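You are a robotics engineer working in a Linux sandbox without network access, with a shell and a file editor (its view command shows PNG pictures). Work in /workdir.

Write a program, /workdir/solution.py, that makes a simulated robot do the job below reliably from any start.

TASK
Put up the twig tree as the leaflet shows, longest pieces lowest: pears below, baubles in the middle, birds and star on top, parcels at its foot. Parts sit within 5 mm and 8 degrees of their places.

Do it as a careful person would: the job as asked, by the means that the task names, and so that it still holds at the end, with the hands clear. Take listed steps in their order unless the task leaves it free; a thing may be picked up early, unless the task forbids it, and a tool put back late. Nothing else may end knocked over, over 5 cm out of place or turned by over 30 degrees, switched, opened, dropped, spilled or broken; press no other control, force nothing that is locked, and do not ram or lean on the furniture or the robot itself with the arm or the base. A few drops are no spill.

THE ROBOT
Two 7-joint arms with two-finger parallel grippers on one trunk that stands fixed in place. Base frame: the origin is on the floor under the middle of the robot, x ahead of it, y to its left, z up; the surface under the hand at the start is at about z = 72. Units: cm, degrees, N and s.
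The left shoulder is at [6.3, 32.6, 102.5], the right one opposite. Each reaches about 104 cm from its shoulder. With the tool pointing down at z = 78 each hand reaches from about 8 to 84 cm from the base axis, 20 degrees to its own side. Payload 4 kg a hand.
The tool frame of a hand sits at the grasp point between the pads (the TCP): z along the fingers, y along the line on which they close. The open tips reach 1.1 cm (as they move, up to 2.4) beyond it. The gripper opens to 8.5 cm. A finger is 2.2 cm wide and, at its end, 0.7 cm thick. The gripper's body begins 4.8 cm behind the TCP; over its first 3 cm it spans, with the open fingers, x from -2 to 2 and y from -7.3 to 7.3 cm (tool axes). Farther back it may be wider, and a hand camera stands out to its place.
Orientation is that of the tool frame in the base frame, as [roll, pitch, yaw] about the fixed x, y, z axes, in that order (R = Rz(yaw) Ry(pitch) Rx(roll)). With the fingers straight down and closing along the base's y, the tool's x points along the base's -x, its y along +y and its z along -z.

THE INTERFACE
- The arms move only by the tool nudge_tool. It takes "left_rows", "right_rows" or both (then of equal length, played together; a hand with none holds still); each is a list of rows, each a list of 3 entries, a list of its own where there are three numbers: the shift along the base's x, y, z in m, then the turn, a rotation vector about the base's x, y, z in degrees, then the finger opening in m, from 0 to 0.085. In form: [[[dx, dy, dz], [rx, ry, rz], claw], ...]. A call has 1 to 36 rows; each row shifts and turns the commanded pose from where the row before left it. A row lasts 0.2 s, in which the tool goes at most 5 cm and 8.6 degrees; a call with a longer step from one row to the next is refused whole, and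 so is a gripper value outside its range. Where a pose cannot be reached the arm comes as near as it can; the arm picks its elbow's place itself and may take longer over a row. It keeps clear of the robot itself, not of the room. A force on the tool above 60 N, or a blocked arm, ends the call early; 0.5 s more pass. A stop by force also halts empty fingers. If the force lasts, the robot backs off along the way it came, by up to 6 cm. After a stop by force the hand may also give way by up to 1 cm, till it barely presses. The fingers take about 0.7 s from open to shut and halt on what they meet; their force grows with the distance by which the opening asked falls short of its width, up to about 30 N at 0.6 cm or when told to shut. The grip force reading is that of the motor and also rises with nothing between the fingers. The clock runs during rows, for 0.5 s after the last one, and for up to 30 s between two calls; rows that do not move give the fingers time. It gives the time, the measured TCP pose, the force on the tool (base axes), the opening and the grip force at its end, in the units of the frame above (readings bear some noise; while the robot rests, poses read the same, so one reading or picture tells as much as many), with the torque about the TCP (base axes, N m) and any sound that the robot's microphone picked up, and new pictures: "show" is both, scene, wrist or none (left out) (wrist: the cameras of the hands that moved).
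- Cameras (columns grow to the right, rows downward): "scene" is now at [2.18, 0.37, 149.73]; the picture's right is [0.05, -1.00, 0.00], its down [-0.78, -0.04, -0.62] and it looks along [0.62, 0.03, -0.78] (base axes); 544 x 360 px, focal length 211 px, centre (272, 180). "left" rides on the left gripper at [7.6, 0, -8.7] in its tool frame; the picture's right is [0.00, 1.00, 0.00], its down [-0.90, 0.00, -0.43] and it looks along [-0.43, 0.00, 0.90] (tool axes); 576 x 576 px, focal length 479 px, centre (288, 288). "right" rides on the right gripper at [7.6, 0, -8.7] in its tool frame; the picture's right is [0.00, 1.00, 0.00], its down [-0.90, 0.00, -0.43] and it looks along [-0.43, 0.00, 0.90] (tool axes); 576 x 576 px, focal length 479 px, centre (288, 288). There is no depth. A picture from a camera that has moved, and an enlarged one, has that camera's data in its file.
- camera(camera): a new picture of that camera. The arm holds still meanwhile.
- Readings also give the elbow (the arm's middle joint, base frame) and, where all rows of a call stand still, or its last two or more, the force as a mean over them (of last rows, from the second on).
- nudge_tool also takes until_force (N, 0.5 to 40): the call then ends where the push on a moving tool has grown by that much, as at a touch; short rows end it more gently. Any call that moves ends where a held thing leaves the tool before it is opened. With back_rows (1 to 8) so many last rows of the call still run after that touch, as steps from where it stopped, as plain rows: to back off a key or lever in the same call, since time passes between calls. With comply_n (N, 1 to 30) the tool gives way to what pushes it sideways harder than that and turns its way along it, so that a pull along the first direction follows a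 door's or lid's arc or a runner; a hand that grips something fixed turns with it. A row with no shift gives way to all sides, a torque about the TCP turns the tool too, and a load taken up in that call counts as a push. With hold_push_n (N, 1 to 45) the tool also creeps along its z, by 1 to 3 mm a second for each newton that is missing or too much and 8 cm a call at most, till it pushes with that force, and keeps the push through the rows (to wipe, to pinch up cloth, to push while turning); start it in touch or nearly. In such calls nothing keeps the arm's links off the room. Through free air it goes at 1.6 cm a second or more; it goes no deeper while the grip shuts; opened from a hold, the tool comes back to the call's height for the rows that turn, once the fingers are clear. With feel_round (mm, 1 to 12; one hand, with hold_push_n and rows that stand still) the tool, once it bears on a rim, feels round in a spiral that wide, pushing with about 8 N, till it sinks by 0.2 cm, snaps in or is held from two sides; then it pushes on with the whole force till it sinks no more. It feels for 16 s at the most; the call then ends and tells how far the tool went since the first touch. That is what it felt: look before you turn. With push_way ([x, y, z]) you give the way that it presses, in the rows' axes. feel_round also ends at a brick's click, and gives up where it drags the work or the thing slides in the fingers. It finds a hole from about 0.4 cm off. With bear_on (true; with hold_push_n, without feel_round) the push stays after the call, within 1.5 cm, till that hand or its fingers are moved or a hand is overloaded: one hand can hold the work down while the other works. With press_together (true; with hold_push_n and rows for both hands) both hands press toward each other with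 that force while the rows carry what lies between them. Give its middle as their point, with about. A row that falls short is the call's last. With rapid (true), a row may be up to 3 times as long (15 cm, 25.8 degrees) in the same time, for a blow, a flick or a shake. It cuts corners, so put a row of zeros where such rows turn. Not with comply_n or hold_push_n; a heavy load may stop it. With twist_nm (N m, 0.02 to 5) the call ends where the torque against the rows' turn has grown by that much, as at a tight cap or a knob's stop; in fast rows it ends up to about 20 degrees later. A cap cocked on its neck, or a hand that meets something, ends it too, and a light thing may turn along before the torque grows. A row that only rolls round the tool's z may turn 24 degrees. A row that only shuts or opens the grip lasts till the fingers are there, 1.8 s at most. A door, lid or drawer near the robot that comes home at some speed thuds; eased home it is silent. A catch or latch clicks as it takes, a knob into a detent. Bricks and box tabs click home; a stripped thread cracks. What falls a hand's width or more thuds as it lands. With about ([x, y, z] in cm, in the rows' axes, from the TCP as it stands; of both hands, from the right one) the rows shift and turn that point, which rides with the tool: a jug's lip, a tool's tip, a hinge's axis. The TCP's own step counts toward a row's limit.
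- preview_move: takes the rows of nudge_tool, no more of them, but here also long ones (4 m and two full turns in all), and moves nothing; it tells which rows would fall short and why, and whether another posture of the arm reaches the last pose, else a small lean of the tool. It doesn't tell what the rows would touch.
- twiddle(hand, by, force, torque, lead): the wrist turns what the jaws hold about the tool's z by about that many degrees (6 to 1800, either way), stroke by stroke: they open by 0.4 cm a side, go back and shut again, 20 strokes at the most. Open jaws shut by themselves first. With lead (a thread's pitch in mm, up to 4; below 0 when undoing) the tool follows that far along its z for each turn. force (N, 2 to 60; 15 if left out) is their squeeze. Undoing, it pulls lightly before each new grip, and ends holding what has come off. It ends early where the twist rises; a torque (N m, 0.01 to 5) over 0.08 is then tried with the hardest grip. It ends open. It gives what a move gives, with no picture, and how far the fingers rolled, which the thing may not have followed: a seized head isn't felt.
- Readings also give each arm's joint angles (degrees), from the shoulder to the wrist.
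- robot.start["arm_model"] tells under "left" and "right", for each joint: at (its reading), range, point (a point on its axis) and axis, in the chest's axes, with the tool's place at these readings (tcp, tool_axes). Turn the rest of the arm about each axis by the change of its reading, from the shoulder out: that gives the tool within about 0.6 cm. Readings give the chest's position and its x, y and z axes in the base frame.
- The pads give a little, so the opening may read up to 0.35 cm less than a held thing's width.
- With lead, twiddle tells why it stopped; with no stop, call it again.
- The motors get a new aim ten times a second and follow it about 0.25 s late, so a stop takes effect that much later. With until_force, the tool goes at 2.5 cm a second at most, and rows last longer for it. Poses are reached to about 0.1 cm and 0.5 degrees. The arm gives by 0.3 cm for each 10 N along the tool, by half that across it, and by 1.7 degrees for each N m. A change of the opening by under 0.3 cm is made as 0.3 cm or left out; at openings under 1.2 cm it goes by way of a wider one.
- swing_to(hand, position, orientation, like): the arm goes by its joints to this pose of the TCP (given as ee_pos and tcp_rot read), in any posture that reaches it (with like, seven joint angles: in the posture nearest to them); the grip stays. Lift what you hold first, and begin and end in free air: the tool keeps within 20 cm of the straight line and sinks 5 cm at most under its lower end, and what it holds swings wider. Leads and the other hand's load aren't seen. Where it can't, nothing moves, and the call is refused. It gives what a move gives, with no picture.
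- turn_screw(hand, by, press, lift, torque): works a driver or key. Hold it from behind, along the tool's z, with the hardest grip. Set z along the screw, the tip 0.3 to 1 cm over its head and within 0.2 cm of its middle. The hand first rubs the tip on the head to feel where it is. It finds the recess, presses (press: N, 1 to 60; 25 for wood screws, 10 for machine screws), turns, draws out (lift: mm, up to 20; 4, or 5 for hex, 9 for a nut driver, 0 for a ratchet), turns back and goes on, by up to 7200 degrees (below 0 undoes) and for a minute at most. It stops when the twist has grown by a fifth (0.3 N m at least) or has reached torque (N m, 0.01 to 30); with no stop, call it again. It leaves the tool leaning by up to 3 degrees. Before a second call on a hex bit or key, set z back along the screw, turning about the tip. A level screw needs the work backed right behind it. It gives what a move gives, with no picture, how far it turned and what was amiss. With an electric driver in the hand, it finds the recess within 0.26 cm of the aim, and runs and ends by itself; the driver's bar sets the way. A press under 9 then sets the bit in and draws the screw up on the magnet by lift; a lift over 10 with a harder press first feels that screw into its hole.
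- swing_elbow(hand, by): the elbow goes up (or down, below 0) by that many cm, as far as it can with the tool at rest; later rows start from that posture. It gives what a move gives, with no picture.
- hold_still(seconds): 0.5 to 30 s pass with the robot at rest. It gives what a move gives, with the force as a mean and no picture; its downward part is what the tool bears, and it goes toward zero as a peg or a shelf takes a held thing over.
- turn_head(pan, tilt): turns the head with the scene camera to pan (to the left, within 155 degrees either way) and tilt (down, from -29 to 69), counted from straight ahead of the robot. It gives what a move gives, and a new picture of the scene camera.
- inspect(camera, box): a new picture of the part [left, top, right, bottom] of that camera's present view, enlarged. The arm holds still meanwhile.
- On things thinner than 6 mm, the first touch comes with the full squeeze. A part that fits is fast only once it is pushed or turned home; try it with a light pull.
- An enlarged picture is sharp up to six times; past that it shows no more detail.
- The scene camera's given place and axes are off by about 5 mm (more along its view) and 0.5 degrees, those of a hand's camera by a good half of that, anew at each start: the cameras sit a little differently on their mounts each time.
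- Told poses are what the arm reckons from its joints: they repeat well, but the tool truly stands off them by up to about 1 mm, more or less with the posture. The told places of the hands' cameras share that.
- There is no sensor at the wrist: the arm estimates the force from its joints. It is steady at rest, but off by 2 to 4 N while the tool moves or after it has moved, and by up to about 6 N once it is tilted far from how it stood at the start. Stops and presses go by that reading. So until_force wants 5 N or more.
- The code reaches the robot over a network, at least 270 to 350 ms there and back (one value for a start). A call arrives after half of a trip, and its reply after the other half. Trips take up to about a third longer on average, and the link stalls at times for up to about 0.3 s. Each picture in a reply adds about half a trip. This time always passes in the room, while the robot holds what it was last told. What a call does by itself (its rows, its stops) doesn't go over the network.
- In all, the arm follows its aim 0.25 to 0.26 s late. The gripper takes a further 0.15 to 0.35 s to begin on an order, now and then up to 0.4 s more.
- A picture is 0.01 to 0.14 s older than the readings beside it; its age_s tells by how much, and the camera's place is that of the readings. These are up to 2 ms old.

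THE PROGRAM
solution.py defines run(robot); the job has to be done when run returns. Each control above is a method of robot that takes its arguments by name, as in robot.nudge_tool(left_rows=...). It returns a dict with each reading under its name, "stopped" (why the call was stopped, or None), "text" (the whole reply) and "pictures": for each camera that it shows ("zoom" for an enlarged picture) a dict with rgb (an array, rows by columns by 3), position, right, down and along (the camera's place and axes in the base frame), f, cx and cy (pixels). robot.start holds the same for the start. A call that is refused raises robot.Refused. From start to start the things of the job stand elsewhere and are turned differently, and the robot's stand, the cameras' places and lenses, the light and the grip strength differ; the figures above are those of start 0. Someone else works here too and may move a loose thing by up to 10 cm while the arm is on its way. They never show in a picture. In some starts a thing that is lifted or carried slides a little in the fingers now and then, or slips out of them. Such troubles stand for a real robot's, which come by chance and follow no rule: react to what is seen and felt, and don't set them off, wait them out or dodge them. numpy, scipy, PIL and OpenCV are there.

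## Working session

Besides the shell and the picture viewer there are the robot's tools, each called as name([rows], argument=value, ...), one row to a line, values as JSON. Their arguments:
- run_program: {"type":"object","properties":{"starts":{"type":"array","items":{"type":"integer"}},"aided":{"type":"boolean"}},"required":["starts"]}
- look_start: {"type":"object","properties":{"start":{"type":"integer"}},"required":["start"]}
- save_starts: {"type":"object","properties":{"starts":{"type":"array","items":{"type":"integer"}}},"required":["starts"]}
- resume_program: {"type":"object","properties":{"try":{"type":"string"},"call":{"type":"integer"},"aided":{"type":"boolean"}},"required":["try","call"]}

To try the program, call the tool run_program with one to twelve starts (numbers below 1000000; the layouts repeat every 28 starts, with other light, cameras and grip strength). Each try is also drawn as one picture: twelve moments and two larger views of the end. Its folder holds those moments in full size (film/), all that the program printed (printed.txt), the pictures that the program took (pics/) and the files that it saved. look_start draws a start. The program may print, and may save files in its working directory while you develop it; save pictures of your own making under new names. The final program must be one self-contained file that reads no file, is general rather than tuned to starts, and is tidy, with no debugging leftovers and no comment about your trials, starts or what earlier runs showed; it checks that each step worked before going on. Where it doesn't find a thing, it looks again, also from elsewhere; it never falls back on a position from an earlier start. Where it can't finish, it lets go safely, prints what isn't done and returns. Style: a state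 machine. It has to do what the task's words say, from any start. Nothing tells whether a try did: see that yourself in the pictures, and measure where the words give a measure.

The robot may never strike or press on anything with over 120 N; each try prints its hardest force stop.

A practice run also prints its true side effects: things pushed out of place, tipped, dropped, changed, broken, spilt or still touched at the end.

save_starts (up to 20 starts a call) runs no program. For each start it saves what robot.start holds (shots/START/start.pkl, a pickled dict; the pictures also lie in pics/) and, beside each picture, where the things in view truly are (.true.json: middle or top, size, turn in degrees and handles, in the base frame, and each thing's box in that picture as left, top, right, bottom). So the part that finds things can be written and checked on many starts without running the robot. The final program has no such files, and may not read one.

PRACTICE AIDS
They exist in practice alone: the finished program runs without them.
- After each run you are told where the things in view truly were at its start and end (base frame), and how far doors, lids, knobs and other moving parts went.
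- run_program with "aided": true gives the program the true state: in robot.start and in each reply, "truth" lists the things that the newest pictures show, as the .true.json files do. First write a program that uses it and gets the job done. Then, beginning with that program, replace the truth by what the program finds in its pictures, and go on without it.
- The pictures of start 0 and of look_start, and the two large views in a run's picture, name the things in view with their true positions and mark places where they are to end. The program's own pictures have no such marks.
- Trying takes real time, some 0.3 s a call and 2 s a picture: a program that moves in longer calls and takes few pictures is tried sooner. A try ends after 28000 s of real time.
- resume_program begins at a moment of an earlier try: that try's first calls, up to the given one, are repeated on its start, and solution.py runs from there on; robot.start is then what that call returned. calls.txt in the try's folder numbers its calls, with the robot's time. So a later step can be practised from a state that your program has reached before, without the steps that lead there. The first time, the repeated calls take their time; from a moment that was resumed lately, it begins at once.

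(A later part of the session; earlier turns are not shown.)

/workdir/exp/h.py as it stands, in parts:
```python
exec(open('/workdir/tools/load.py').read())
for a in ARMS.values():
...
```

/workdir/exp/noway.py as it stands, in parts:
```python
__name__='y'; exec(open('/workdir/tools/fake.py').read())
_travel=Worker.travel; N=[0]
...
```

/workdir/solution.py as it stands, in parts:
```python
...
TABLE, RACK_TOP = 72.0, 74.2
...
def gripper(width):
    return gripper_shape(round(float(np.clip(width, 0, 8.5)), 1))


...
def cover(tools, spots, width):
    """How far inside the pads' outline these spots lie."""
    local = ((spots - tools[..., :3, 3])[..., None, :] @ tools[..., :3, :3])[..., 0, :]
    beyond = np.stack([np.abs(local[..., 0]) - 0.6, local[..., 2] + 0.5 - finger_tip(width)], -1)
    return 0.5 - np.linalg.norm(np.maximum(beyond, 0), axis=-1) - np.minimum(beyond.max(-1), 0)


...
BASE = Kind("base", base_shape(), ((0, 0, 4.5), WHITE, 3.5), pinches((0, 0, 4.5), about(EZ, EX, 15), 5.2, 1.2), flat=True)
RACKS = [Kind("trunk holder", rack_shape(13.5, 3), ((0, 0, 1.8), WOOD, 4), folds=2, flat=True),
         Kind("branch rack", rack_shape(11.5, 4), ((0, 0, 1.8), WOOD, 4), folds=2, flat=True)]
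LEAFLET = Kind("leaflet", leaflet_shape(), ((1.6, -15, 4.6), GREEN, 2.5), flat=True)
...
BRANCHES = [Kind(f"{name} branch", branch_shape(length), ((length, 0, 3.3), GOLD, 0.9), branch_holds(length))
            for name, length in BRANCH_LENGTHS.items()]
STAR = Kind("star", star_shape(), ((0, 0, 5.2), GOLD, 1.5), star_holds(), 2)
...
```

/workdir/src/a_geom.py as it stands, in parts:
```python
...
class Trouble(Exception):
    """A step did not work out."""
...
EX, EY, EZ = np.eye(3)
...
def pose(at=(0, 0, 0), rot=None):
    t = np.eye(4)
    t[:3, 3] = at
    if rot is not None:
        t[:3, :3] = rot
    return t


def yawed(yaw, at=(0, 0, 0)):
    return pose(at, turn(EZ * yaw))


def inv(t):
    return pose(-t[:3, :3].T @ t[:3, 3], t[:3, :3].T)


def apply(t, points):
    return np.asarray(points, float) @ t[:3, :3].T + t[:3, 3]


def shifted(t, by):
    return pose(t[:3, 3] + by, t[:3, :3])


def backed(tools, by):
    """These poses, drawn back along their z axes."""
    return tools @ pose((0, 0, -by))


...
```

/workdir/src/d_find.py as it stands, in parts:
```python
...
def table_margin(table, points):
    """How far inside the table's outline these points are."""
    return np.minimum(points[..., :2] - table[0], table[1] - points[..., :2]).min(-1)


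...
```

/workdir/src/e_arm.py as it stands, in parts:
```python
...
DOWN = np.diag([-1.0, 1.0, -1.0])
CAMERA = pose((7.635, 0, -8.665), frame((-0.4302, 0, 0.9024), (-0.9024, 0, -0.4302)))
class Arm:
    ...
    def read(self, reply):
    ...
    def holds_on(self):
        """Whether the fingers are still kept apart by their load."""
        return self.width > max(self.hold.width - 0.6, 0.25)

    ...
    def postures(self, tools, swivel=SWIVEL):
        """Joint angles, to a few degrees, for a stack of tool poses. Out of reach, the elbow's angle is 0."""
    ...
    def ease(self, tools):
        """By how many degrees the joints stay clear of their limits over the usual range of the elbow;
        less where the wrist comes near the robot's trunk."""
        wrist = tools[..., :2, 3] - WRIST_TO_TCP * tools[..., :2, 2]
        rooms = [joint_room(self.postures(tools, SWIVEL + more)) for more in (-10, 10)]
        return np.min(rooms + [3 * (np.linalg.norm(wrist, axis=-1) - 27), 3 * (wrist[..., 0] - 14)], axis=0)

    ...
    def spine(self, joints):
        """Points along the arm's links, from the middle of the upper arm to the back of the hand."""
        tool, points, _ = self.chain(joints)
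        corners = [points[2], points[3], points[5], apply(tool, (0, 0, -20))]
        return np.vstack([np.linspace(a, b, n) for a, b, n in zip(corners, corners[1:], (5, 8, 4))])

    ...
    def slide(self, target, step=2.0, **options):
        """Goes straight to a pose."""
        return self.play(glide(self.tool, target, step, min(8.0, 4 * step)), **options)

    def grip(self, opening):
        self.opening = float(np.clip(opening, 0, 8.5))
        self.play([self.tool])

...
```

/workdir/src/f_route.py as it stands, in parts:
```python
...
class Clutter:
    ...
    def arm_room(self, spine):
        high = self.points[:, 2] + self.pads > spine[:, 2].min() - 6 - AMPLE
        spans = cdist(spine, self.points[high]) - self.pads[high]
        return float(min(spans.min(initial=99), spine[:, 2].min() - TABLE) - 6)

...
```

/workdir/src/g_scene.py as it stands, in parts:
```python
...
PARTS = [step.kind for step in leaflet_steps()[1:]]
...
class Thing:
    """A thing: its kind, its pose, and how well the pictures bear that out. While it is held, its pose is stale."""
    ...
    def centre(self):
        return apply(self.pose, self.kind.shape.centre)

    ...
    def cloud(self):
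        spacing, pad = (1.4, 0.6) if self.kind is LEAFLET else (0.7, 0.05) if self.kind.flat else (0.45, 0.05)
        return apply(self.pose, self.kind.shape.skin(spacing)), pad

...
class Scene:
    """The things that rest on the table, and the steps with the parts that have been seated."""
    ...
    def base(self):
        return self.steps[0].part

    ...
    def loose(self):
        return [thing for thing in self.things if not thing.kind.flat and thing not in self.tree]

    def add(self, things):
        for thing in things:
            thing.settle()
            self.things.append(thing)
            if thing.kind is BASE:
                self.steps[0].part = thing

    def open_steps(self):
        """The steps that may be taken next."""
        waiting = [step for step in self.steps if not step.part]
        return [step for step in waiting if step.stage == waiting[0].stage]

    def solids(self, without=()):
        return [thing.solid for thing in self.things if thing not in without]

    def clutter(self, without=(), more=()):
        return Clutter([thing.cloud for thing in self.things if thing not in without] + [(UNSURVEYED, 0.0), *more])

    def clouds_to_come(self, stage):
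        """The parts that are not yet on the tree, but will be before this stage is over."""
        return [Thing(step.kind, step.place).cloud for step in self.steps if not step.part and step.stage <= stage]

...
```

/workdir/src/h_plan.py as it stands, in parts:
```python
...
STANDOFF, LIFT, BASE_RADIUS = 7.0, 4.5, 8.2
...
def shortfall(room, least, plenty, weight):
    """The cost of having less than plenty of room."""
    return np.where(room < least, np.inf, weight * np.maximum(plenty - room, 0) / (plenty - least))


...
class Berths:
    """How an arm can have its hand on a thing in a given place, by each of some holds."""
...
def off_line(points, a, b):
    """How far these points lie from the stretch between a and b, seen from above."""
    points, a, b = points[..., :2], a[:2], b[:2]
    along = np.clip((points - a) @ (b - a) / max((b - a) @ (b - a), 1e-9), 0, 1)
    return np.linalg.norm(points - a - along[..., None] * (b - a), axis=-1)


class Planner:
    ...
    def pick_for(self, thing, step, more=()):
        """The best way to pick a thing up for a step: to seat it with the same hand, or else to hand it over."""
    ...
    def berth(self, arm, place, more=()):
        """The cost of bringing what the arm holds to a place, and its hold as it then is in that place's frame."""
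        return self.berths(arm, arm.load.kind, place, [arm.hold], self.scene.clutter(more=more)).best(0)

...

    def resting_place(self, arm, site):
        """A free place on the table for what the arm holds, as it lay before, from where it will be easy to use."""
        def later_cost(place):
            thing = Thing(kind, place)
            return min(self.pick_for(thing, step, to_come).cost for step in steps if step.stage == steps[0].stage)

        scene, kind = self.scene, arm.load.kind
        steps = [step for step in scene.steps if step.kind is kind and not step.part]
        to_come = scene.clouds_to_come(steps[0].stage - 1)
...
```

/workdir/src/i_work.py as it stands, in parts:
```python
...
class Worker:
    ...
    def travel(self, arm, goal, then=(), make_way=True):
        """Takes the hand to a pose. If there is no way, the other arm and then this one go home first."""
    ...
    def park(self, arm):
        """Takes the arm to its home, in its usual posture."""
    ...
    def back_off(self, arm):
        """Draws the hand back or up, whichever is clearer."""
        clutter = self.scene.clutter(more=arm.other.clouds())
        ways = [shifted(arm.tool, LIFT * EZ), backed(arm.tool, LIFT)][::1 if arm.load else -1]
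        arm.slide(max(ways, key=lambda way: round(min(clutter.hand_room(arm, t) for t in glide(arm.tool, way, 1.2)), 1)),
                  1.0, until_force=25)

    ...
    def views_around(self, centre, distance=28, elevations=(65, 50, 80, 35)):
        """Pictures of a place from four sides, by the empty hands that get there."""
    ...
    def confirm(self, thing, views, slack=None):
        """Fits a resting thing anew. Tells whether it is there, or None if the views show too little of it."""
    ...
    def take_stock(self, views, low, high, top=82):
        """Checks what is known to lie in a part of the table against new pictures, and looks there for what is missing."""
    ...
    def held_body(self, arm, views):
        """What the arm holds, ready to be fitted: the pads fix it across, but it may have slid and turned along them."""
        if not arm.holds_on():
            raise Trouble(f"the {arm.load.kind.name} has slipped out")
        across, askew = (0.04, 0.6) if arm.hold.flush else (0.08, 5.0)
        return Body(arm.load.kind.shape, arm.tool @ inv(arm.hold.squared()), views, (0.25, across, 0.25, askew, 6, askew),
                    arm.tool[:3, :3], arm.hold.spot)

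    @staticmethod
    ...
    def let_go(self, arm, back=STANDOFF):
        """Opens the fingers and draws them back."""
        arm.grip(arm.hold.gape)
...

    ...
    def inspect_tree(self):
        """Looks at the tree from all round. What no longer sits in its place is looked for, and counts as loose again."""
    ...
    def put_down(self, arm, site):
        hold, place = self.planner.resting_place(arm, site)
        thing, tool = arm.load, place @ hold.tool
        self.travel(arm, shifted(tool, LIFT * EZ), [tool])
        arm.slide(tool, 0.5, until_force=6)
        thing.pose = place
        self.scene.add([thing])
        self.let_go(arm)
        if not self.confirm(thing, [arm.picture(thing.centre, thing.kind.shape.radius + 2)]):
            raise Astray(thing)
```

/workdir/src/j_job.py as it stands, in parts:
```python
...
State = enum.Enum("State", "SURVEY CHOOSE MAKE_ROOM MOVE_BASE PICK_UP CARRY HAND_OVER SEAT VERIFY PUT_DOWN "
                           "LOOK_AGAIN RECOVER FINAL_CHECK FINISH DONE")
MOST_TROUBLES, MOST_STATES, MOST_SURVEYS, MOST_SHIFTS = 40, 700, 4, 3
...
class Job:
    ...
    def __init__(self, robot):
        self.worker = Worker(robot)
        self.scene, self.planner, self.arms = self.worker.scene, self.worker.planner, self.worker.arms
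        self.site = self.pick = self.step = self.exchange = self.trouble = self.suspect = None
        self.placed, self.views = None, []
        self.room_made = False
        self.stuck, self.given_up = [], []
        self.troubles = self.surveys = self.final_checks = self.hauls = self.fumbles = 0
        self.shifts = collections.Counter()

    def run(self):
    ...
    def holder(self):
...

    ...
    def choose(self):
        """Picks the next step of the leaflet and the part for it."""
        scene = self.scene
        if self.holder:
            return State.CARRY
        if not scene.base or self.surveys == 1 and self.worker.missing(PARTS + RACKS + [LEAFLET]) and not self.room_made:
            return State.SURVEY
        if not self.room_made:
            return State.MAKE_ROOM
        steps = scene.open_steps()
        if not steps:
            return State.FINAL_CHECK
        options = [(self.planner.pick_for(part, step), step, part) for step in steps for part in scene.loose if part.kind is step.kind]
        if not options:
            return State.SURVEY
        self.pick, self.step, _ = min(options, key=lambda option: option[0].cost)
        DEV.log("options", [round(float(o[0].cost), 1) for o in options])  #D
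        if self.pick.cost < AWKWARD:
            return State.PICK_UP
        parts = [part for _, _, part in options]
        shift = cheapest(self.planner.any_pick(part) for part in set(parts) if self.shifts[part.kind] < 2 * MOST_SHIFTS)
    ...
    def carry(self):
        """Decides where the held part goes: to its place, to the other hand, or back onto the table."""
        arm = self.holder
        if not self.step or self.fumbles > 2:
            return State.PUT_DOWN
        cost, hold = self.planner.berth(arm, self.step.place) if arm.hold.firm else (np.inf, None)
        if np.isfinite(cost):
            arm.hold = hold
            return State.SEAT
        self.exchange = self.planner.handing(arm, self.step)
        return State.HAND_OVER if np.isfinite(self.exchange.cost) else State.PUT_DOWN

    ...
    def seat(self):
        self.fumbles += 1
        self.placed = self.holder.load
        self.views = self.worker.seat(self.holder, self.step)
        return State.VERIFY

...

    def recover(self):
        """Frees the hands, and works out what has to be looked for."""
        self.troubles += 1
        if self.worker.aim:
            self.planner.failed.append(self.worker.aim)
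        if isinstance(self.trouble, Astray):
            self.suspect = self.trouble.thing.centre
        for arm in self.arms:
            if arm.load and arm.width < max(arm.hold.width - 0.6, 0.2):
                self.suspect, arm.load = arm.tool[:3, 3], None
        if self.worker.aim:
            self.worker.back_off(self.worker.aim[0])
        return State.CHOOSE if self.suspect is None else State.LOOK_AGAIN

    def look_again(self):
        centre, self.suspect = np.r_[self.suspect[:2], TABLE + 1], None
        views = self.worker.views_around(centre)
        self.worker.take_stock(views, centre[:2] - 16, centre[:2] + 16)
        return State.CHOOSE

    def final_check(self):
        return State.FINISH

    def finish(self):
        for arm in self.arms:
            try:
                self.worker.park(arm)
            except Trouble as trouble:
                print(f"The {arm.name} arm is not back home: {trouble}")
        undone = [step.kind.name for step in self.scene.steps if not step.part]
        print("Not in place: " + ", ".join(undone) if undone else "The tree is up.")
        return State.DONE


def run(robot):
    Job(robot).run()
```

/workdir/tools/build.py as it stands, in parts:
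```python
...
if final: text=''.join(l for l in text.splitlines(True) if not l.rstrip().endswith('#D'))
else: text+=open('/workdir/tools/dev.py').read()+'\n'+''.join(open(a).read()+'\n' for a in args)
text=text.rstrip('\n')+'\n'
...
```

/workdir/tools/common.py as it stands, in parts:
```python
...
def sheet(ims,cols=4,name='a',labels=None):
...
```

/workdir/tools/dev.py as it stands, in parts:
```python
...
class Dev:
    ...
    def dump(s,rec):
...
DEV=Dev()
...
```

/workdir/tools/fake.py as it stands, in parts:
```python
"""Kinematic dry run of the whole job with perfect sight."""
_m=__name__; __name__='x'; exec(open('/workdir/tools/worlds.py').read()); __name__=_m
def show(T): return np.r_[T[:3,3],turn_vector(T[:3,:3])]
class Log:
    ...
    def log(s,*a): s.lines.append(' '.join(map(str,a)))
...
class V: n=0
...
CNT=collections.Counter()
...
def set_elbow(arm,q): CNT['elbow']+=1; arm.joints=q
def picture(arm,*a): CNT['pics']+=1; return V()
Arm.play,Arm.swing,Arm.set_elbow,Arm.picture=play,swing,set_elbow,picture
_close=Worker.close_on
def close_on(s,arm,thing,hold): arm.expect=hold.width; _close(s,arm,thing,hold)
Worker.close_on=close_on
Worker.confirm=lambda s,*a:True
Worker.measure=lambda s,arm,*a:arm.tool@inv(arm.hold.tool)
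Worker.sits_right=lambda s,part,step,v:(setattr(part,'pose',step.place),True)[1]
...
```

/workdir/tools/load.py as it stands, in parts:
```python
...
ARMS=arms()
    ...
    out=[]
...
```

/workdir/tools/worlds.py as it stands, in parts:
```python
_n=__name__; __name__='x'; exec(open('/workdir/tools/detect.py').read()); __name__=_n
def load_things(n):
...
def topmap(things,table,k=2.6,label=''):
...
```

```bash
cd /workdir && python3 - <<'E'
def sub(f,a,b):
    s=open(f).read(); assert s.count(a)==1,(f,a,s.count(a)); open(f,'w').write(s.replace(a,b))
def span(f,a,b,new):
    s=open(f).read(); i=s.index(a); j=s.index(b,i) if b else len(s); open(f,'w').write(s[:i]+new+s[j:])
sub('src/b_kit.py','downs[:5]','downs[:4]')
span('src/h_plan.py','    def resting_place(',None,'''    def free_spots(self, arm, site):
        """Yields free spots on the table for what the arm holds, well apart; the handiest first."""
        scene, radius = self.scene, arm.load.kind.shape.radius
        spots = np.array([(x, y, TABLE) for x in range(34, 69, 2) for y in range(-50, 51, 2)], float)
        others = np.vstack([thing.cloud[0][::3, :2] for thing in scene.things])
        free = np.minimum(cdist(spots[:, :2], others).min(1), table_margin(scene.table, spots) - 4) - radius
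        aside = off_line(spots, scene.base.pose[:3, 3], site) - BASE_RADIUS - radius
        costs = shortfall(free, 1.5, 5, 2.0) + shortfall(aside, 3, 10, 1.5) + shortfall(spots[:, 1] * arm.side, -30, 10, 1.3)
        costs += 0.08 * np.abs(spots[:, 0] - 46) + 0.01 * np.linalg.norm(spots - arm.load.centre, axis=1)
        while np.isfinite(costs.min()):
            spot = spots[costs.argmin()]
            yield spot
            costs[np.linalg.norm(spots - spot, axis=1) < 12] = np.inf

    def resting_place(self, arm, site):
        """The hold and the place on the table for what the arm holds: a steady one from where it will be easy to use,
        or else one with the hand straight down."""
        def laid(rest, spot):
            place = shifted(rest, -apply(rest, kind.shape.centre))
            return shifted(place, spot + (0.03 - apply(place, kind.shape.points)[:, 2].min()) * EZ)

        def later_cost(place):
            return min((self.pick_for(Thing(kind, place), step, to_come).cost for step in steps), default=0)

        kind = arm.load.kind
        steps = [step for step in self.scene.steps if step.kind is kind and not step.part]
        to_come = self.scene.clouds_to_come(steps[0].stage - 1) if steps else []
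        for rests in (kind.rests + [arm.load.pose] * (not arm.load.upright), [pose(rot=DOWN) @ inv(arm.hold.tool)]):
            best = (np.inf, None, None)
            for spot in itertools.islice(self.free_spots(arm, site), 4):
                places = [laid(yawed(yaw) @ rest, spot) for rest in rests for yaw in range(0, 360, 30)]
                options = sorted((self.berth(arm, place) + (place,) for place in places), key=lambda option: option[0])
                for cost, hold, place in options[:14]:
                    if np.isfinite(cost) and best[0] > 4:
                        best = min(best, (cost / 3 + min(later_cost(place), 50), hold, place), key=lambda option: option[0])
                if best[0] < 9:
                    break
            if best[1]:
                return best[1:]
        raise Trouble(f"there is no free place for the {kind.name}")
''')
sub('src/i_work.py','''        thing.pose = place
        self.scene.add([thing])
        self.let_go(arm)
        if not self.confirm(thing, [arm.picture(thing.centre, thing.kind.shape.radius + 2)]):''','''        if not arm.holds_on():
            raise Trouble(f"the {thing.kind.name} has slipped out")
        thing.pose, thing.upright = place, place[2, 2] > 0.99
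        self.scene.add([thing])
        self.let_go(arm)
        if not self.confirm(thing, [arm.picture(thing.centre, thing.kind.shape.radius + 2)]):''')
sub('src/i_work.py','''        self.travel(arm, shifted(tool, LIFT * EZ), [tool])
        arm.slide(tool, 0.5''','''        self.travel(arm, shifted(tool, LIFT * EZ), [tool])
        arm.slide(shifted(tool, -0.1 * EZ), 0.5''')
sub('src/g_scene.py','''    def solids(self''','''    def claim(self):
        """Counts the parts that are found to sit in a place as seated there."""
        for step, part in itertools.product(self.steps[1:], self.loose):
            if not step.part and step.parent.part and part.kind is step.kind and step.takes(part.pose):
                step.part = part

    def solids(self''')
f='src/j_job.py'
sub(f,'"LOOK_AGAIN RECOVER FINAL_CHECK FINISH DONE")','"RECOVER LOOK_AGAIN INSPECT FINISH DONE")')
sub(f,'''        self.room_made = False
        self.stuck, self.given_up = [], []
        self.troubles = self.surveys = self.final_checks = self.hauls = self.fumbles = 0
''','''        self.room_made = self.inspected = False
        self.stuck = []
        self.troubles = self.surveys = self.hauls = self.fumbles = 0
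''')
sub(f,'''        steps = scene.open_steps()
        if not steps:
            return State.FINAL_CHECK
''','''        scene.claim()
        steps = scene.open_steps()
        if not steps:
            return State.FINISH if self.inspected else State.INSPECT
''')
sub(f,'''        if not self.step or self.fumbles > 2:''','''        if not self.step or self.fumbles > 3 or self.step not in self.scene.open_steps():''')
sub(f,'''        self.placed = self.holder.load
''','''        self.placed, self.inspected = self.holder.load, False
''')
span(f,'    def recover(self)','def run(robot)','''    def recover(self):
        """Frees the hands, and works out what has to be looked for."""
        worker, astray = self.worker, getattr(self.trouble, "thing", None)
        self.troubles += 1
        if astray:
            self.suspect = astray.centre
        for arm in self.arms:
            if arm.load:
                arm.grip(0)
            if arm.load and not arm.holds_on():
                self.suspect, arm.load = arm.tool[:3, 3], None
        if worker.aim:
            self.planner.failed.append(worker.aim)
            worker.back_off(worker.aim[0])
        if astray and len(self.scene.tree) > 1 and astray in self.scene.tree + [self.placed]:
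            return State.INSPECT
        return State.CHOOSE if self.suspect is None else State.LOOK_AGAIN

    def look_again(self):
        """Looks closely at a part of the table, and then at the tree if it stands near."""
        centre, self.suspect = np.r_[self.suspect[:2], TABLE + 1], None
        if self.holder:
            self.worker.park(self.holder)
        self.worker.take_stock(self.worker.views_around(centre), centre[:2] - 16, centre[:2] + 16)
        near_tree = self.scene.base and np.linalg.norm(self.scene.base.centre - centre) < 16
        return State.INSPECT if near_tree and len(self.scene.tree) > 4 else State.CHOOSE

    def inspect(self):
        self.suspect = None
        if self.holder:
            self.worker.park(self.holder)
        self.worker.inspect_tree()
        self.inspected = True
        return State.CHOOSE

    def finish(self):
        """Puts down what is still held, takes the hands away and tells what is not done."""
        for arm in self.arms:
            for _ in range(3):
                try:
                    if arm.load and arm.holds_on():
                        self.worker.put_down(arm, self.site)
                    self.worker.park(arm)
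                    break
                except Trouble as trouble:
                    self.planner.failed.append(self.worker.aim)
                    print(f"The {arm.name} arm is not yet clear: {trouble}.")
        undone = [step.kind.name for step in self.scene.steps if not step.part]
        print(f"Not in place: {', '.join(undone)}." if undone else "The tree is up.")
        return State.DONE


''')
open('tools/dev.py','a').write('''_locate=locate
def _name(shape):
    for k in set(PARTS+RACKS+[BASE,LEAFLET]):
        if k.shape is shape: return k.name
def locate(bodies,others=(),loose=(),sweep=3.0):
    rec=dict(call=DEV.calls,bodies=[(_name(b.shape),b.first,b.sway,b.pivot,[v.n for v in b.views]) for b in bodies],others=[(_name(s),p) for s,p in others],loose=[v.n for v in loose],cams={v.n:v.pose for b in bodies for v in b.views})
    t=time.process_time(); _locate(bodies,others,loose,sweep); rec['out']=[(b.pose,b.score) for b in bodies]; rec['outcams']={v.n:v.pose for b in bodies for v in b.views}; DEV.dump(('locate',DEV.calls,rec))
    f=lambda a:'['+' '.join(f'{x:.2f}'.replace('0.','.') for x in a[:3])+' '+' '.join(f'{x:.1f}' for x in a[3:])+']'
    DEV.log('loc',f'{time.process_time()-t:.1f}s',*[f"| {_name(b.shape)} "+' '.join(f'v{v.n}:{h.mean():.2f}/{len(h)}' for v,h in b.hits.items())+' '+f(show(inv(b.first)@b.pose)) for b in bodies],*['cam'+f(show(inv(rec['cams'][v.n])@v.pose)) for v in loose[:1]])
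''')
s=open('tools/fake.py').read()
s=s.replace("Worker.measure=lambda s,arm,*a:arm.tool@inv(arm.hold.tool)","Worker.measure=lambda s,arm,*a:True\nWorker.inspect_tree=lambda s:CNT.update(insp=len(s.views_around(np.r_[s.scene.base.pose[:2,3],86],30,(35,45,25,55))))\ndef locate(bodies,*a):\n    for b in bodies: b.hits={0:np.ones(99)}")
s=s.replace("def picture(arm,*a): CNT['pics']+=1; return V()","def picture(arm,*a): CNT['pics']+=1; v=V(); v.pose=arm.tool@CAMERA; return v")
s=s.replace("Worker.close_on=close_on","Worker.close_on=close_on").replace("_close(s,arm,thing,hold)","_close(arm,thing,hold)")
open('tools/fake.py','w').write(s)
E
python3 tools/build.py; python3 tools/fake.py 3 2>&1 | tail -5; cat > exp/m.py <<'E'
exec(open('/workdir/tools/worlds.py').read().replace("_n=__name__","_n='q'"))
sheet([topmap(*load_things(n),k=5,label=n)[20:420,50:530] for n in map(int,sys.argv[1:])],3)
E
python3 exp/m.py 6 16 19
```

```text
2594 lines
3 30s [47. -8.] [47. -8.] put 0 ho 3 swing2 elbow29 rows2252 insp4 The tree is up.
```

View /workdir/view/a.png

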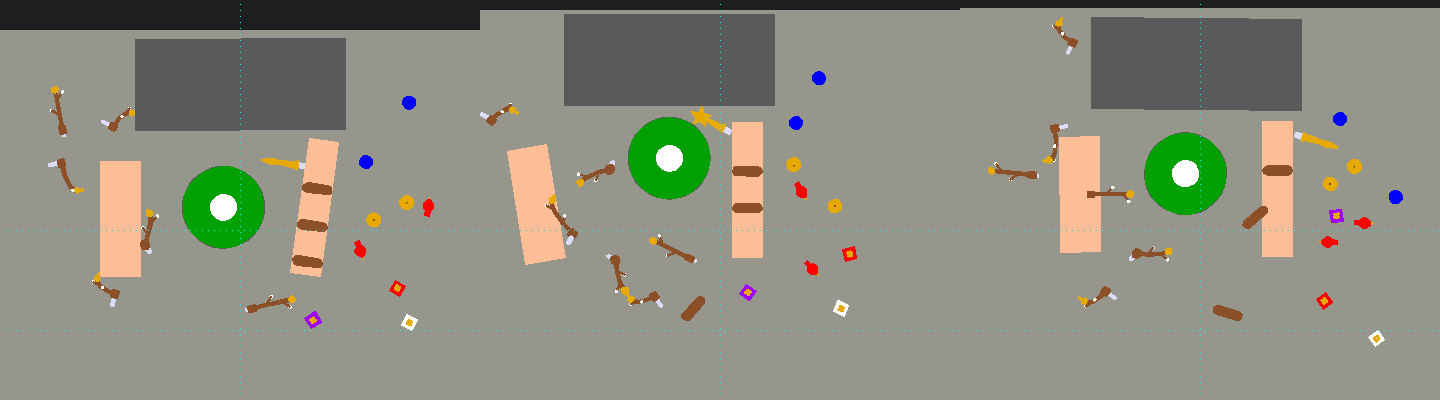

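```bash
cd /workdir && cat > exp/hard.py <<'E'
exec(open('/workdir/tools/worlds.py').read().replace("_n=__name__","_n='q'")); exec(open('/workdir/tools/load.py').read().split('\n',1)[1]) if 'ARMS' not in globals() else 0
for n,kind,near in ((6,BRANCHES[1],(60,18)),(16,STAR,(82,2)),(19,BRANCHES[2],(99,27))):
    th,table=load_things(n); sc=Scene(); sc.table=table; sc.add(th)
    t=min((t for t in th if t.kind is kind),key=lambda t:np.linalg.norm(t.centre[:2]-near)); cl=sc.clutter([t]+[sc.base]*(n==16)); out=[]
    print(n,t.pose[:3,3].round(1),t.pose[2,:3].round(2))
    for arm in ARMS.values():
        B=Berths(arm,kind,t.pose,kind.holds,cl,lambda a,T:0)
        for k,h in enumerate(kind.holds):
            for tw in range(len(kind.twins)):
                T=B.tools[k,tw]
                if T[2,2]>-0.2: continue
                cov=cover(T,apply(t.pose@kind.twins[tw],h.spot),h.width); e=min(arm.ease(T),arm.ease(backed(T,7)))
                if cov<-0.2 or e<-15: continue
                room=min(cl.room(gripper(h.gape),x,table=False) for x in (T,backed(T,1),backed(T,3),shifted(T,2*EZ),shifted(T,4.5*EZ),backed(T,7))); ar=cl.arm_room(arm.spine(arm.postures(T)))
                out.append((min(cov-.12,room-.12,(e-1)/20,(ar-1.5)/4),arm.name,np.round(h.spot,1),h.width,round(h.gape,1),f'cov {cov:.2f} room {room:.2f} ease {e:.0f} arm {ar:.1f}',T[:3,2].round(2)))
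    for o in sorted(out,key=lambda o:-o[0])[:4]: print('  ',round(o[0],2),*o[1:])
E
python3 exp/hard.py
```

```text
6 [56.7 18.8 73.5] [-0.49 -0.48  0.73]
   -0.02 left [3.6 0.  1.4] 0.7 1.4 cov 0.17 room 0.10 ease 15 arm 17.2 [-0.08  0.28 -0.96]
   -0.02 left [3.6 0.  1.4] 0.7 1.4 cov 0.17 room 0.10 ease 15 arm 17.2 [-0.08  0.28 -0.96]
   -0.02 right [3.6 0.  1.4] 0.7 1.4 cov 0.17 room 0.10 ease 16 arm 17.2 [-0.08  0.28 -0.96]
   -0.02 right [3.6 0.  1.4] 0.7 1.4 cov 0.17 room 0.10 ease 16 arm 17.2 [-0.08  0.28 -0.96]
16 [80.4 -0.6 72.9] [ 0.08  1.   -0.05]
   -0.55 left [0.  0.  1.5] 1.2 1.9 cov -0.16 room -0.43 ease 5 arm 5.9 [ 0.09 -0.65 -0.76]
   -0.55 left [0.  0.  1.5] 1.2 1.9 cov -0.16 room -0.43 ease 5 arm 5.9 [ 0.09 -0.65 -0.76]
   -0.72 right [0.  0.  1.5] 1.2 1.9 cov -0.16 room -0.43 ease -13 arm 14.0 [ 0.09 -0.65 -0.76]
   -0.72 right [0.  0.  1.5] 1.2 1.9 cov -0.16 room -0.43 ease -13 arm 14.0 [ 0.09 -0.65 -0.76]
19 [96.9 25.9 72.8] [ 0.2   0.98 -0.03]
   -0.02 left [2.4 0.  1.4] 0.7 1.4 cov 0.10 room 0.46 ease 11 arm 5.3 [ 0.71 -0.17 -0.69]
   -0.24 left [2.4 0.  1.4] 0.7 2.1 cov -0.12 room 0.56 ease 11 arm 5.5 [ 0.71 -0.17 -0.69]
   -0.67 left [2.4 0.  1.4] 0.7 2.1 cov -0.12 room -0.55 ease 11 arm 5.5 [ 0.71 -0.17 -0.69]
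   -0.72 right [2.4 0.  1.4] 0.7 2.1 cov 0.65 room 0.88 ease -13 arm 16.7 [ 0.02 -0.18 -0.98]
```

run_program(starts=[1,24,10,14])

```text
start 1: the program ran to its end; ended at 524 s after 239 calls; force stops 0; side effects: none; picture: runs/015_start1/film.png
truly, at the start (base frame, cm): tree base middle [43.1, 7.2, 74.6], turned 158.0 degrees; tiny parcel middle [52.2, -31.7, 73.2], turned -6.0 degrees; tiny parcel middle [48.1, -41.6, 73.2], turned -179.0 degrees; tiny parcel middle [53.3, -23.0, 73.2], turned -100.0 degrees; long trunk piece middle [65.6, -15.6, 76.0], turned 177.0 degrees; long branch middle [36.1, 32.7, 73.1], turned -69.0 degrees; tree pear middle [61.4, -22.8, 73.9], turned -84.0 degrees; long branch middle [40.8, 23.6, 73.1], turned 167.0 degrees; tree pear middle [65.4, -30.8, 73.9], turned -170.0 degrees; medium trunk piece middle [42.4, -10.4, 75.3], turned 51.0 degrees; medium branch middle [71.2, 23.9, 75.7], turned -90.0 degrees; tree bauble middle [67.3, -24.4, 73.2], turned -73.0 degrees; medium branch middle [73.0, -1.2, 72.9], turned -134.0 degrees; tree bauble middle [73.1, -16.5, 73.2], turned -90.0 degrees; short trunk piece middle [60.1, -10.2, 75.2], turned -89.0 degrees; short branch middle [62.5, 21.8, 73.1], turned 68.0 degrees
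truly, at the end (base frame, cm): tree base middle [43.1, 7.2, 74.6], turned 158.0 degrees; tiny parcel middle [48.6, 8.2, 74.6], turned -23.0 degrees; tiny parcel middle [48.1, -41.6, 73.2], turned -179.0 degrees; tiny parcel middle [39.8, 11.9, 74.6], turned 157.0 degrees; long trunk piece middle [65.6, -15.6, 76.0], turned 177.0 degrees; long branch middle [36.1, 32.7, 73.1], turned -69.0 degrees; tree pear middle [61.4, -22.8, 73.9], turned -84.0 degrees; long branch middle [40.8, 23.6, 73.1], turned 167.0 degrees; tree pear middle [65.4, -30.8, 73.9], turned -170.0 degrees; medium trunk piece middle [42.4, -10.4, 75.3], turned 51.0 degrees; medium branch middle [71.2, 23.9, 75.7], turned -90.0 degrees; tree bauble middle [67.3, -24.4, 73.2], turned -73.0 degrees; medium branch middle [73.0, -1.2, 72.9], turned -134.0 degrees; tree bauble middle [73.1, -16.5, 73.2], turned -90.0 degrees; short trunk piece middle [60.1, -10.2, 75.2], turned -89.0 degrees; short branch middle [62.5, 21.8, 73.1], turned 68.0 degrees
Not in place: white parcel, long trunk piece, long branch, long branch, medium trunk piece, medium branch, medium branch, short trunk piece, short branch, short branch, star, pear, pear, bauble, bauble, bird, bird.

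start 24: the program ran to its end; ended at 554 s after 256 calls; force stops 0; side effects: none; picture: runs/015_start24/film.png
truly, at the start (base frame, cm): tree base middle [51.8, -0.2, 74.6], turned 175.0 degrees; tiny parcel middle [48.4, -38.2, 73.2], turned 38.0 degrees; tiny parcel middle [37.5, -29.0, 73.2], turned -115.0 degrees; tiny parcel middle [43.3, -24.4, 73.2], turned 118.0 degrees; long trunk piece middle [66.9, -15.5, 76.6], turned -90.0 degrees; long branch middle [67.9, 1.3, 73.1], turned 153.0 degrees; tree pear middle [67.3, -22.9, 73.9], turned -47.0 degrees; long branch middle [33.5, 11.8, 73.1], turned -25.0 degrees; tree pear middle [65.0, -42.5, 73.9], turned 83.0 degrees; medium trunk piece middle [52.2, -15.5, 75.9], turned -90.0 degrees; medium branch middle [44.4, 23.3, 73.3], turned 40.0 degrees; tree bauble middle [63.3, -30.3, 73.2], turned -72.0 degrees; medium branch middle [76.5, 30.6, 72.9], turned 129.0 degrees; tree bauble middle [75.2, -39.2, 73.2], turned 23.0 degrees; short trunk piece middle [72.9, -7.7, 74.6], turned 143.0 degrees; short branch middle [53.2, 34.5, 73.1], turned -103.0 degrees
truly, at the end (base frame, cm): tree base middle [51.8, -0.2, 74.6], turned 175.0 degrees; tiny parcel middle [48.4, -38.2, 73.2], turned 38.0 degrees; tiny parcel middle [52.3, 5.4, 74.6], turned -95.0 degrees; tiny parcel middle [47.3, 3.3, 74.6], turned 175.0 degrees; long trunk piece middle [66.9, -15.5, 76.6], turned -90.0 degrees; long branch middle [67.9, 1.3, 73.1], turned 153.0 degrees; tree pear middle [67.3, -22.9, 73.9], turned -47.0 degrees; long branch middle [33.5, 11.8, 73.1], turned -25.0 degrees; tree pear middle [65.0, -42.5, 73.9], turned 83.0 degrees; medium trunk piece middle [52.2, -15.5, 75.9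], turned -90.0 degrees; medium branch middle [44.4, 23.3, 73.3], turned 40.0 degrees; tree bauble middle [63.3, -30.3, 73.2], turned -72.0 degrees; medium branch middle [76.5, 30.6, 72.9], turned 129.0 degrees; tree bauble middle [75.2, -39.2, 73.2], turned 23.0 degrees; short trunk piece middle [72.9, -7.7, 74.6], turned 143.0 degrees; short branch middle [53.2, 34.5, 73.1], turned -103.0 degrees
Not in place: red parcel, long trunk piece, long branch, long branch, medium trunk piece, medium branch, medium branch, short trunk piece, short branch, short branch, star, pear, pear, bauble, bauble, bird, bird.

start 10: the program ran to its end; ended at 1254 s after 573 calls; force stops 0; side effects: none; picture: runs/015_start10/film.png
truly, at the start (base frame, cm): tree base middle [61.3, 10.8, 74.6], turned -87.0 degrees; tiny parcel middle [55.0, -20.0, 73.2], turned -64.0 degrees; tiny parcel middle [50.2, -19.4, 73.2], turned 157.0 degrees; tiny parcel middle [44.3, -11.8, 73.2], turned -83.0 degrees; long trunk piece middle [60.9, -2.9, 76.6], turned -87.0 degrees; long branch middle [45.5, 17.3, 73.1], turned 45.0 degrees; tree pear middle [62.5, -14.5, 73.9], turned 157.0 degrees; long branch middle [34.1, 24.2, 73.1], turned 19.0 degrees; tree pear middle [66.6, -21.4, 73.9], turned -20.0 degrees; medium trunk piece middle [46.2, -3.6, 75.9], turned -87.0 degrees; medium branch middle [79.7, 37.7, 72.9], turned 120.0 degrees; tree bauble middle [69.4, -14.8, 73.2], turned -122.0 degrees; medium branch middle [56.5, 44.3, 72.9], turned -112.0 degrees; tree bauble middle [82.3, -21.0, 73.2], turned -80.0 degrees; short trunk piece middle [53.5, -3.2, 75.2], turned -87.0 degrees; short branch middle [71.0, 22.3, 73.1], turned -37.0 degrees
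truly, at the end (base frame, cm): tree base middle [47.7, 11.0, 74.6], turned -87.0 degrees; tiny parcel middle [44.4, 15.6, 74.6], turned 3.0 degrees; tiny parcel middle [42.1, 10.7, 74.6], turned 3.0 degrees; tiny parcel middle [45.0, 6.1, 74.6], turned -86.0 degrees; long trunk piece middle [47.7, 11.0, 79.6], turned -87.0 degrees; long branch middle [48.1, 4.9, 84.8], turned -87.0 degrees; tree pear middle [47.2, 21.1, 88.6], turned -166.0 degrees; long branch middle [47.4, 17.1, 84.8], turned 93.0 degrees; tree pear middle [48.3, 0.9, 88.6], turned -98.0 degrees; medium trunk piece middle [47.7, 11.0, 85.3], turned -177.0 degrees; medium branch middle [52.9, 11.3, 89.9], turned 3.0 degrees; tree bauble middle [55.9, 11.5, 92.9], turned -145.0 degrees; medium branch middle [42.6, 10.7, 89.9], turned -177.0 degrees; tree bauble middle [39.6, 10.5, 92.9], turned -14.0 degrees; short trunk piece middle [47.7, 11.0, 89.6], turned -87.0 degrees; short branch middle [48.0, 6.8, 93.5], turned -87.0 degrees
The tree is up.

start 14: the program ran to its end; ended at 614 s after 272 calls; force stops 0; side effects: none; picture: runs/015_start14/film.png
truly, at the start (base frame, cm): tree base middle [72.3, 6.0, 74.6], turned -6.0 degrees; tiny parcel middle [59.2, -34.2, 73.2], turned 101.0 degrees; tiny parcel middle [45.1, -19.8, 73.2], turned 48.0 degrees; tiny parcel middle [64.3, -25.4, 73.2], turned -99.0 degrees; long trunk piece middle [71.6, -10.9, 76.6], turned -92.0 degrees; long branch middle [46.9, 21.9, 73.1], turned -18.0 degrees; tree pear middle [83.1, -20.1, 73.9], turned -61.0 degrees; long branch middle [57.5, 21.3, 73.1], turned 106.0 degrees; tree pear middle [71.6, -33.5, 73.9], turned 86.0 degrees; medium trunk piece middle [45.3, -10.5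, 75.3], turned 180.0 degrees; medium branch middle [88.8, 41.5, 73.3], turned -10.0 degrees; tree bauble middle [72.8, -25.4, 73.2], turned -72.0 degrees; medium branch middle [75.8, 26.6, 74.7], turned 92.0 degrees; tree bauble middle [86.9, -32.0, 73.2], turned 133.0 degrees; short trunk piece middle [64.2, -10.6, 75.2], turned -92.0 degrees; short branch middle [64.2, 46.0, 73.1], turned 124.0 degrees
truly, at the end (base frame, cm): tree base middle [55.4, 3.9, 74.6], turned -3.0 degrees; tiny parcel middle [59.2, -34.2, 73.2], turned 101.0 degrees; tiny parcel middle [55.1, -1.6, 74.6], turned -4.0 degrees; tiny parcel middle [60.1, 0.7, 74.6], turned 87.0 degrees; long trunk piece middle [71.6, -10.9, 76.6], turned -92.0 degrees; long branch middle [46.9, 21.9, 73.1], turned -18.0 degrees; tree pear middle [83.1, -20.1, 73.9], turned -61.0 degrees; long branch middle [57.5, 21.3, 73.1], turned 106.0 degrees; tree pear middle [71.6, -33.5, 73.9], turned 86.0 degrees; medium trunk piece middle [45.3, -10.5, 75.3], turned 180.0 degrees; medium branch middle [88.8, 41.5, 73.3], turned -10.0 degrees; tree bauble middle [72.8, -25.4, 73.2], turned -72.0 degrees; medium branch middle [75.8, 26.6, 74.7], turned 92.0 degrees; short trunk piece middle [64.2, -10.6, 75.2], turned -92.0 degrees; short branch middle [64.2, 46.0, 73.1], turned 124.0 degrees; tree bird middle [70.2, -17.7, 73.4], turned -86.0 degrees
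Not in place: red parcel, long trunk piece, long branch, long branch, medium trunk piece, medium branch, medium branch, short trunk piece, short branch, short branch, star, pear, pear, bauble, bauble, bird, bird.
```

```bash
cd /workdir; ls; ls runs | tail -12; for s in 1 24 14 10; do echo == $s; grep -n TROUBLE runs/015_start$s/out.txt | head -12; tail -5 runs/015_start$s/printed.txt | cut -c1-200; done; wc -l src/*.py
```

```text
exp
pics
runs
shots
solution.py
src
start0
tools
view
012_start25
012_start26
012_start27
013_start1
013_start21
013_start24
013_start3
014_start1
015_start1
015_start10
015_start14
015_start24
== 1
Not in place: white parcel, long trunk piece, long branch, long branch, medium trunk piece, medium branch, medium branch, short trunk piece, short branch, short branch, star, pear, pear, bauble, baubl
== 24
Not in place: red parcel, long trunk piece, long branch, long branch, medium trunk piece, medium branch, medium branch, short trunk piece, short branch, short branch, star, pear, pear, bauble, bauble,
== 14
Not in place: red parcel, long trunk piece, long branch, long branch, medium trunk piece, medium branch, medium branch, short trunk piece, short branch, short branch, star, pear, pear, bauble, bauble,
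== 10
233:[255 544s r818 c88] !! TROUBLE the medium branch is not where it was
412:[446 997s r1551 c150] !! TROUBLE the pear is not where it was
The tree is up.
   231 src/a_geom.py
   346 src/b_kit.py
   310 src/c_fit.py
   299 src/d_find.py
   221 src/e_arm.py
   125 src/f_route.py
    91 src/g_scene.py
   309 src/h_plan.py
   397 src/i_work.py
   215 src/j_job.py
  2544 total
```

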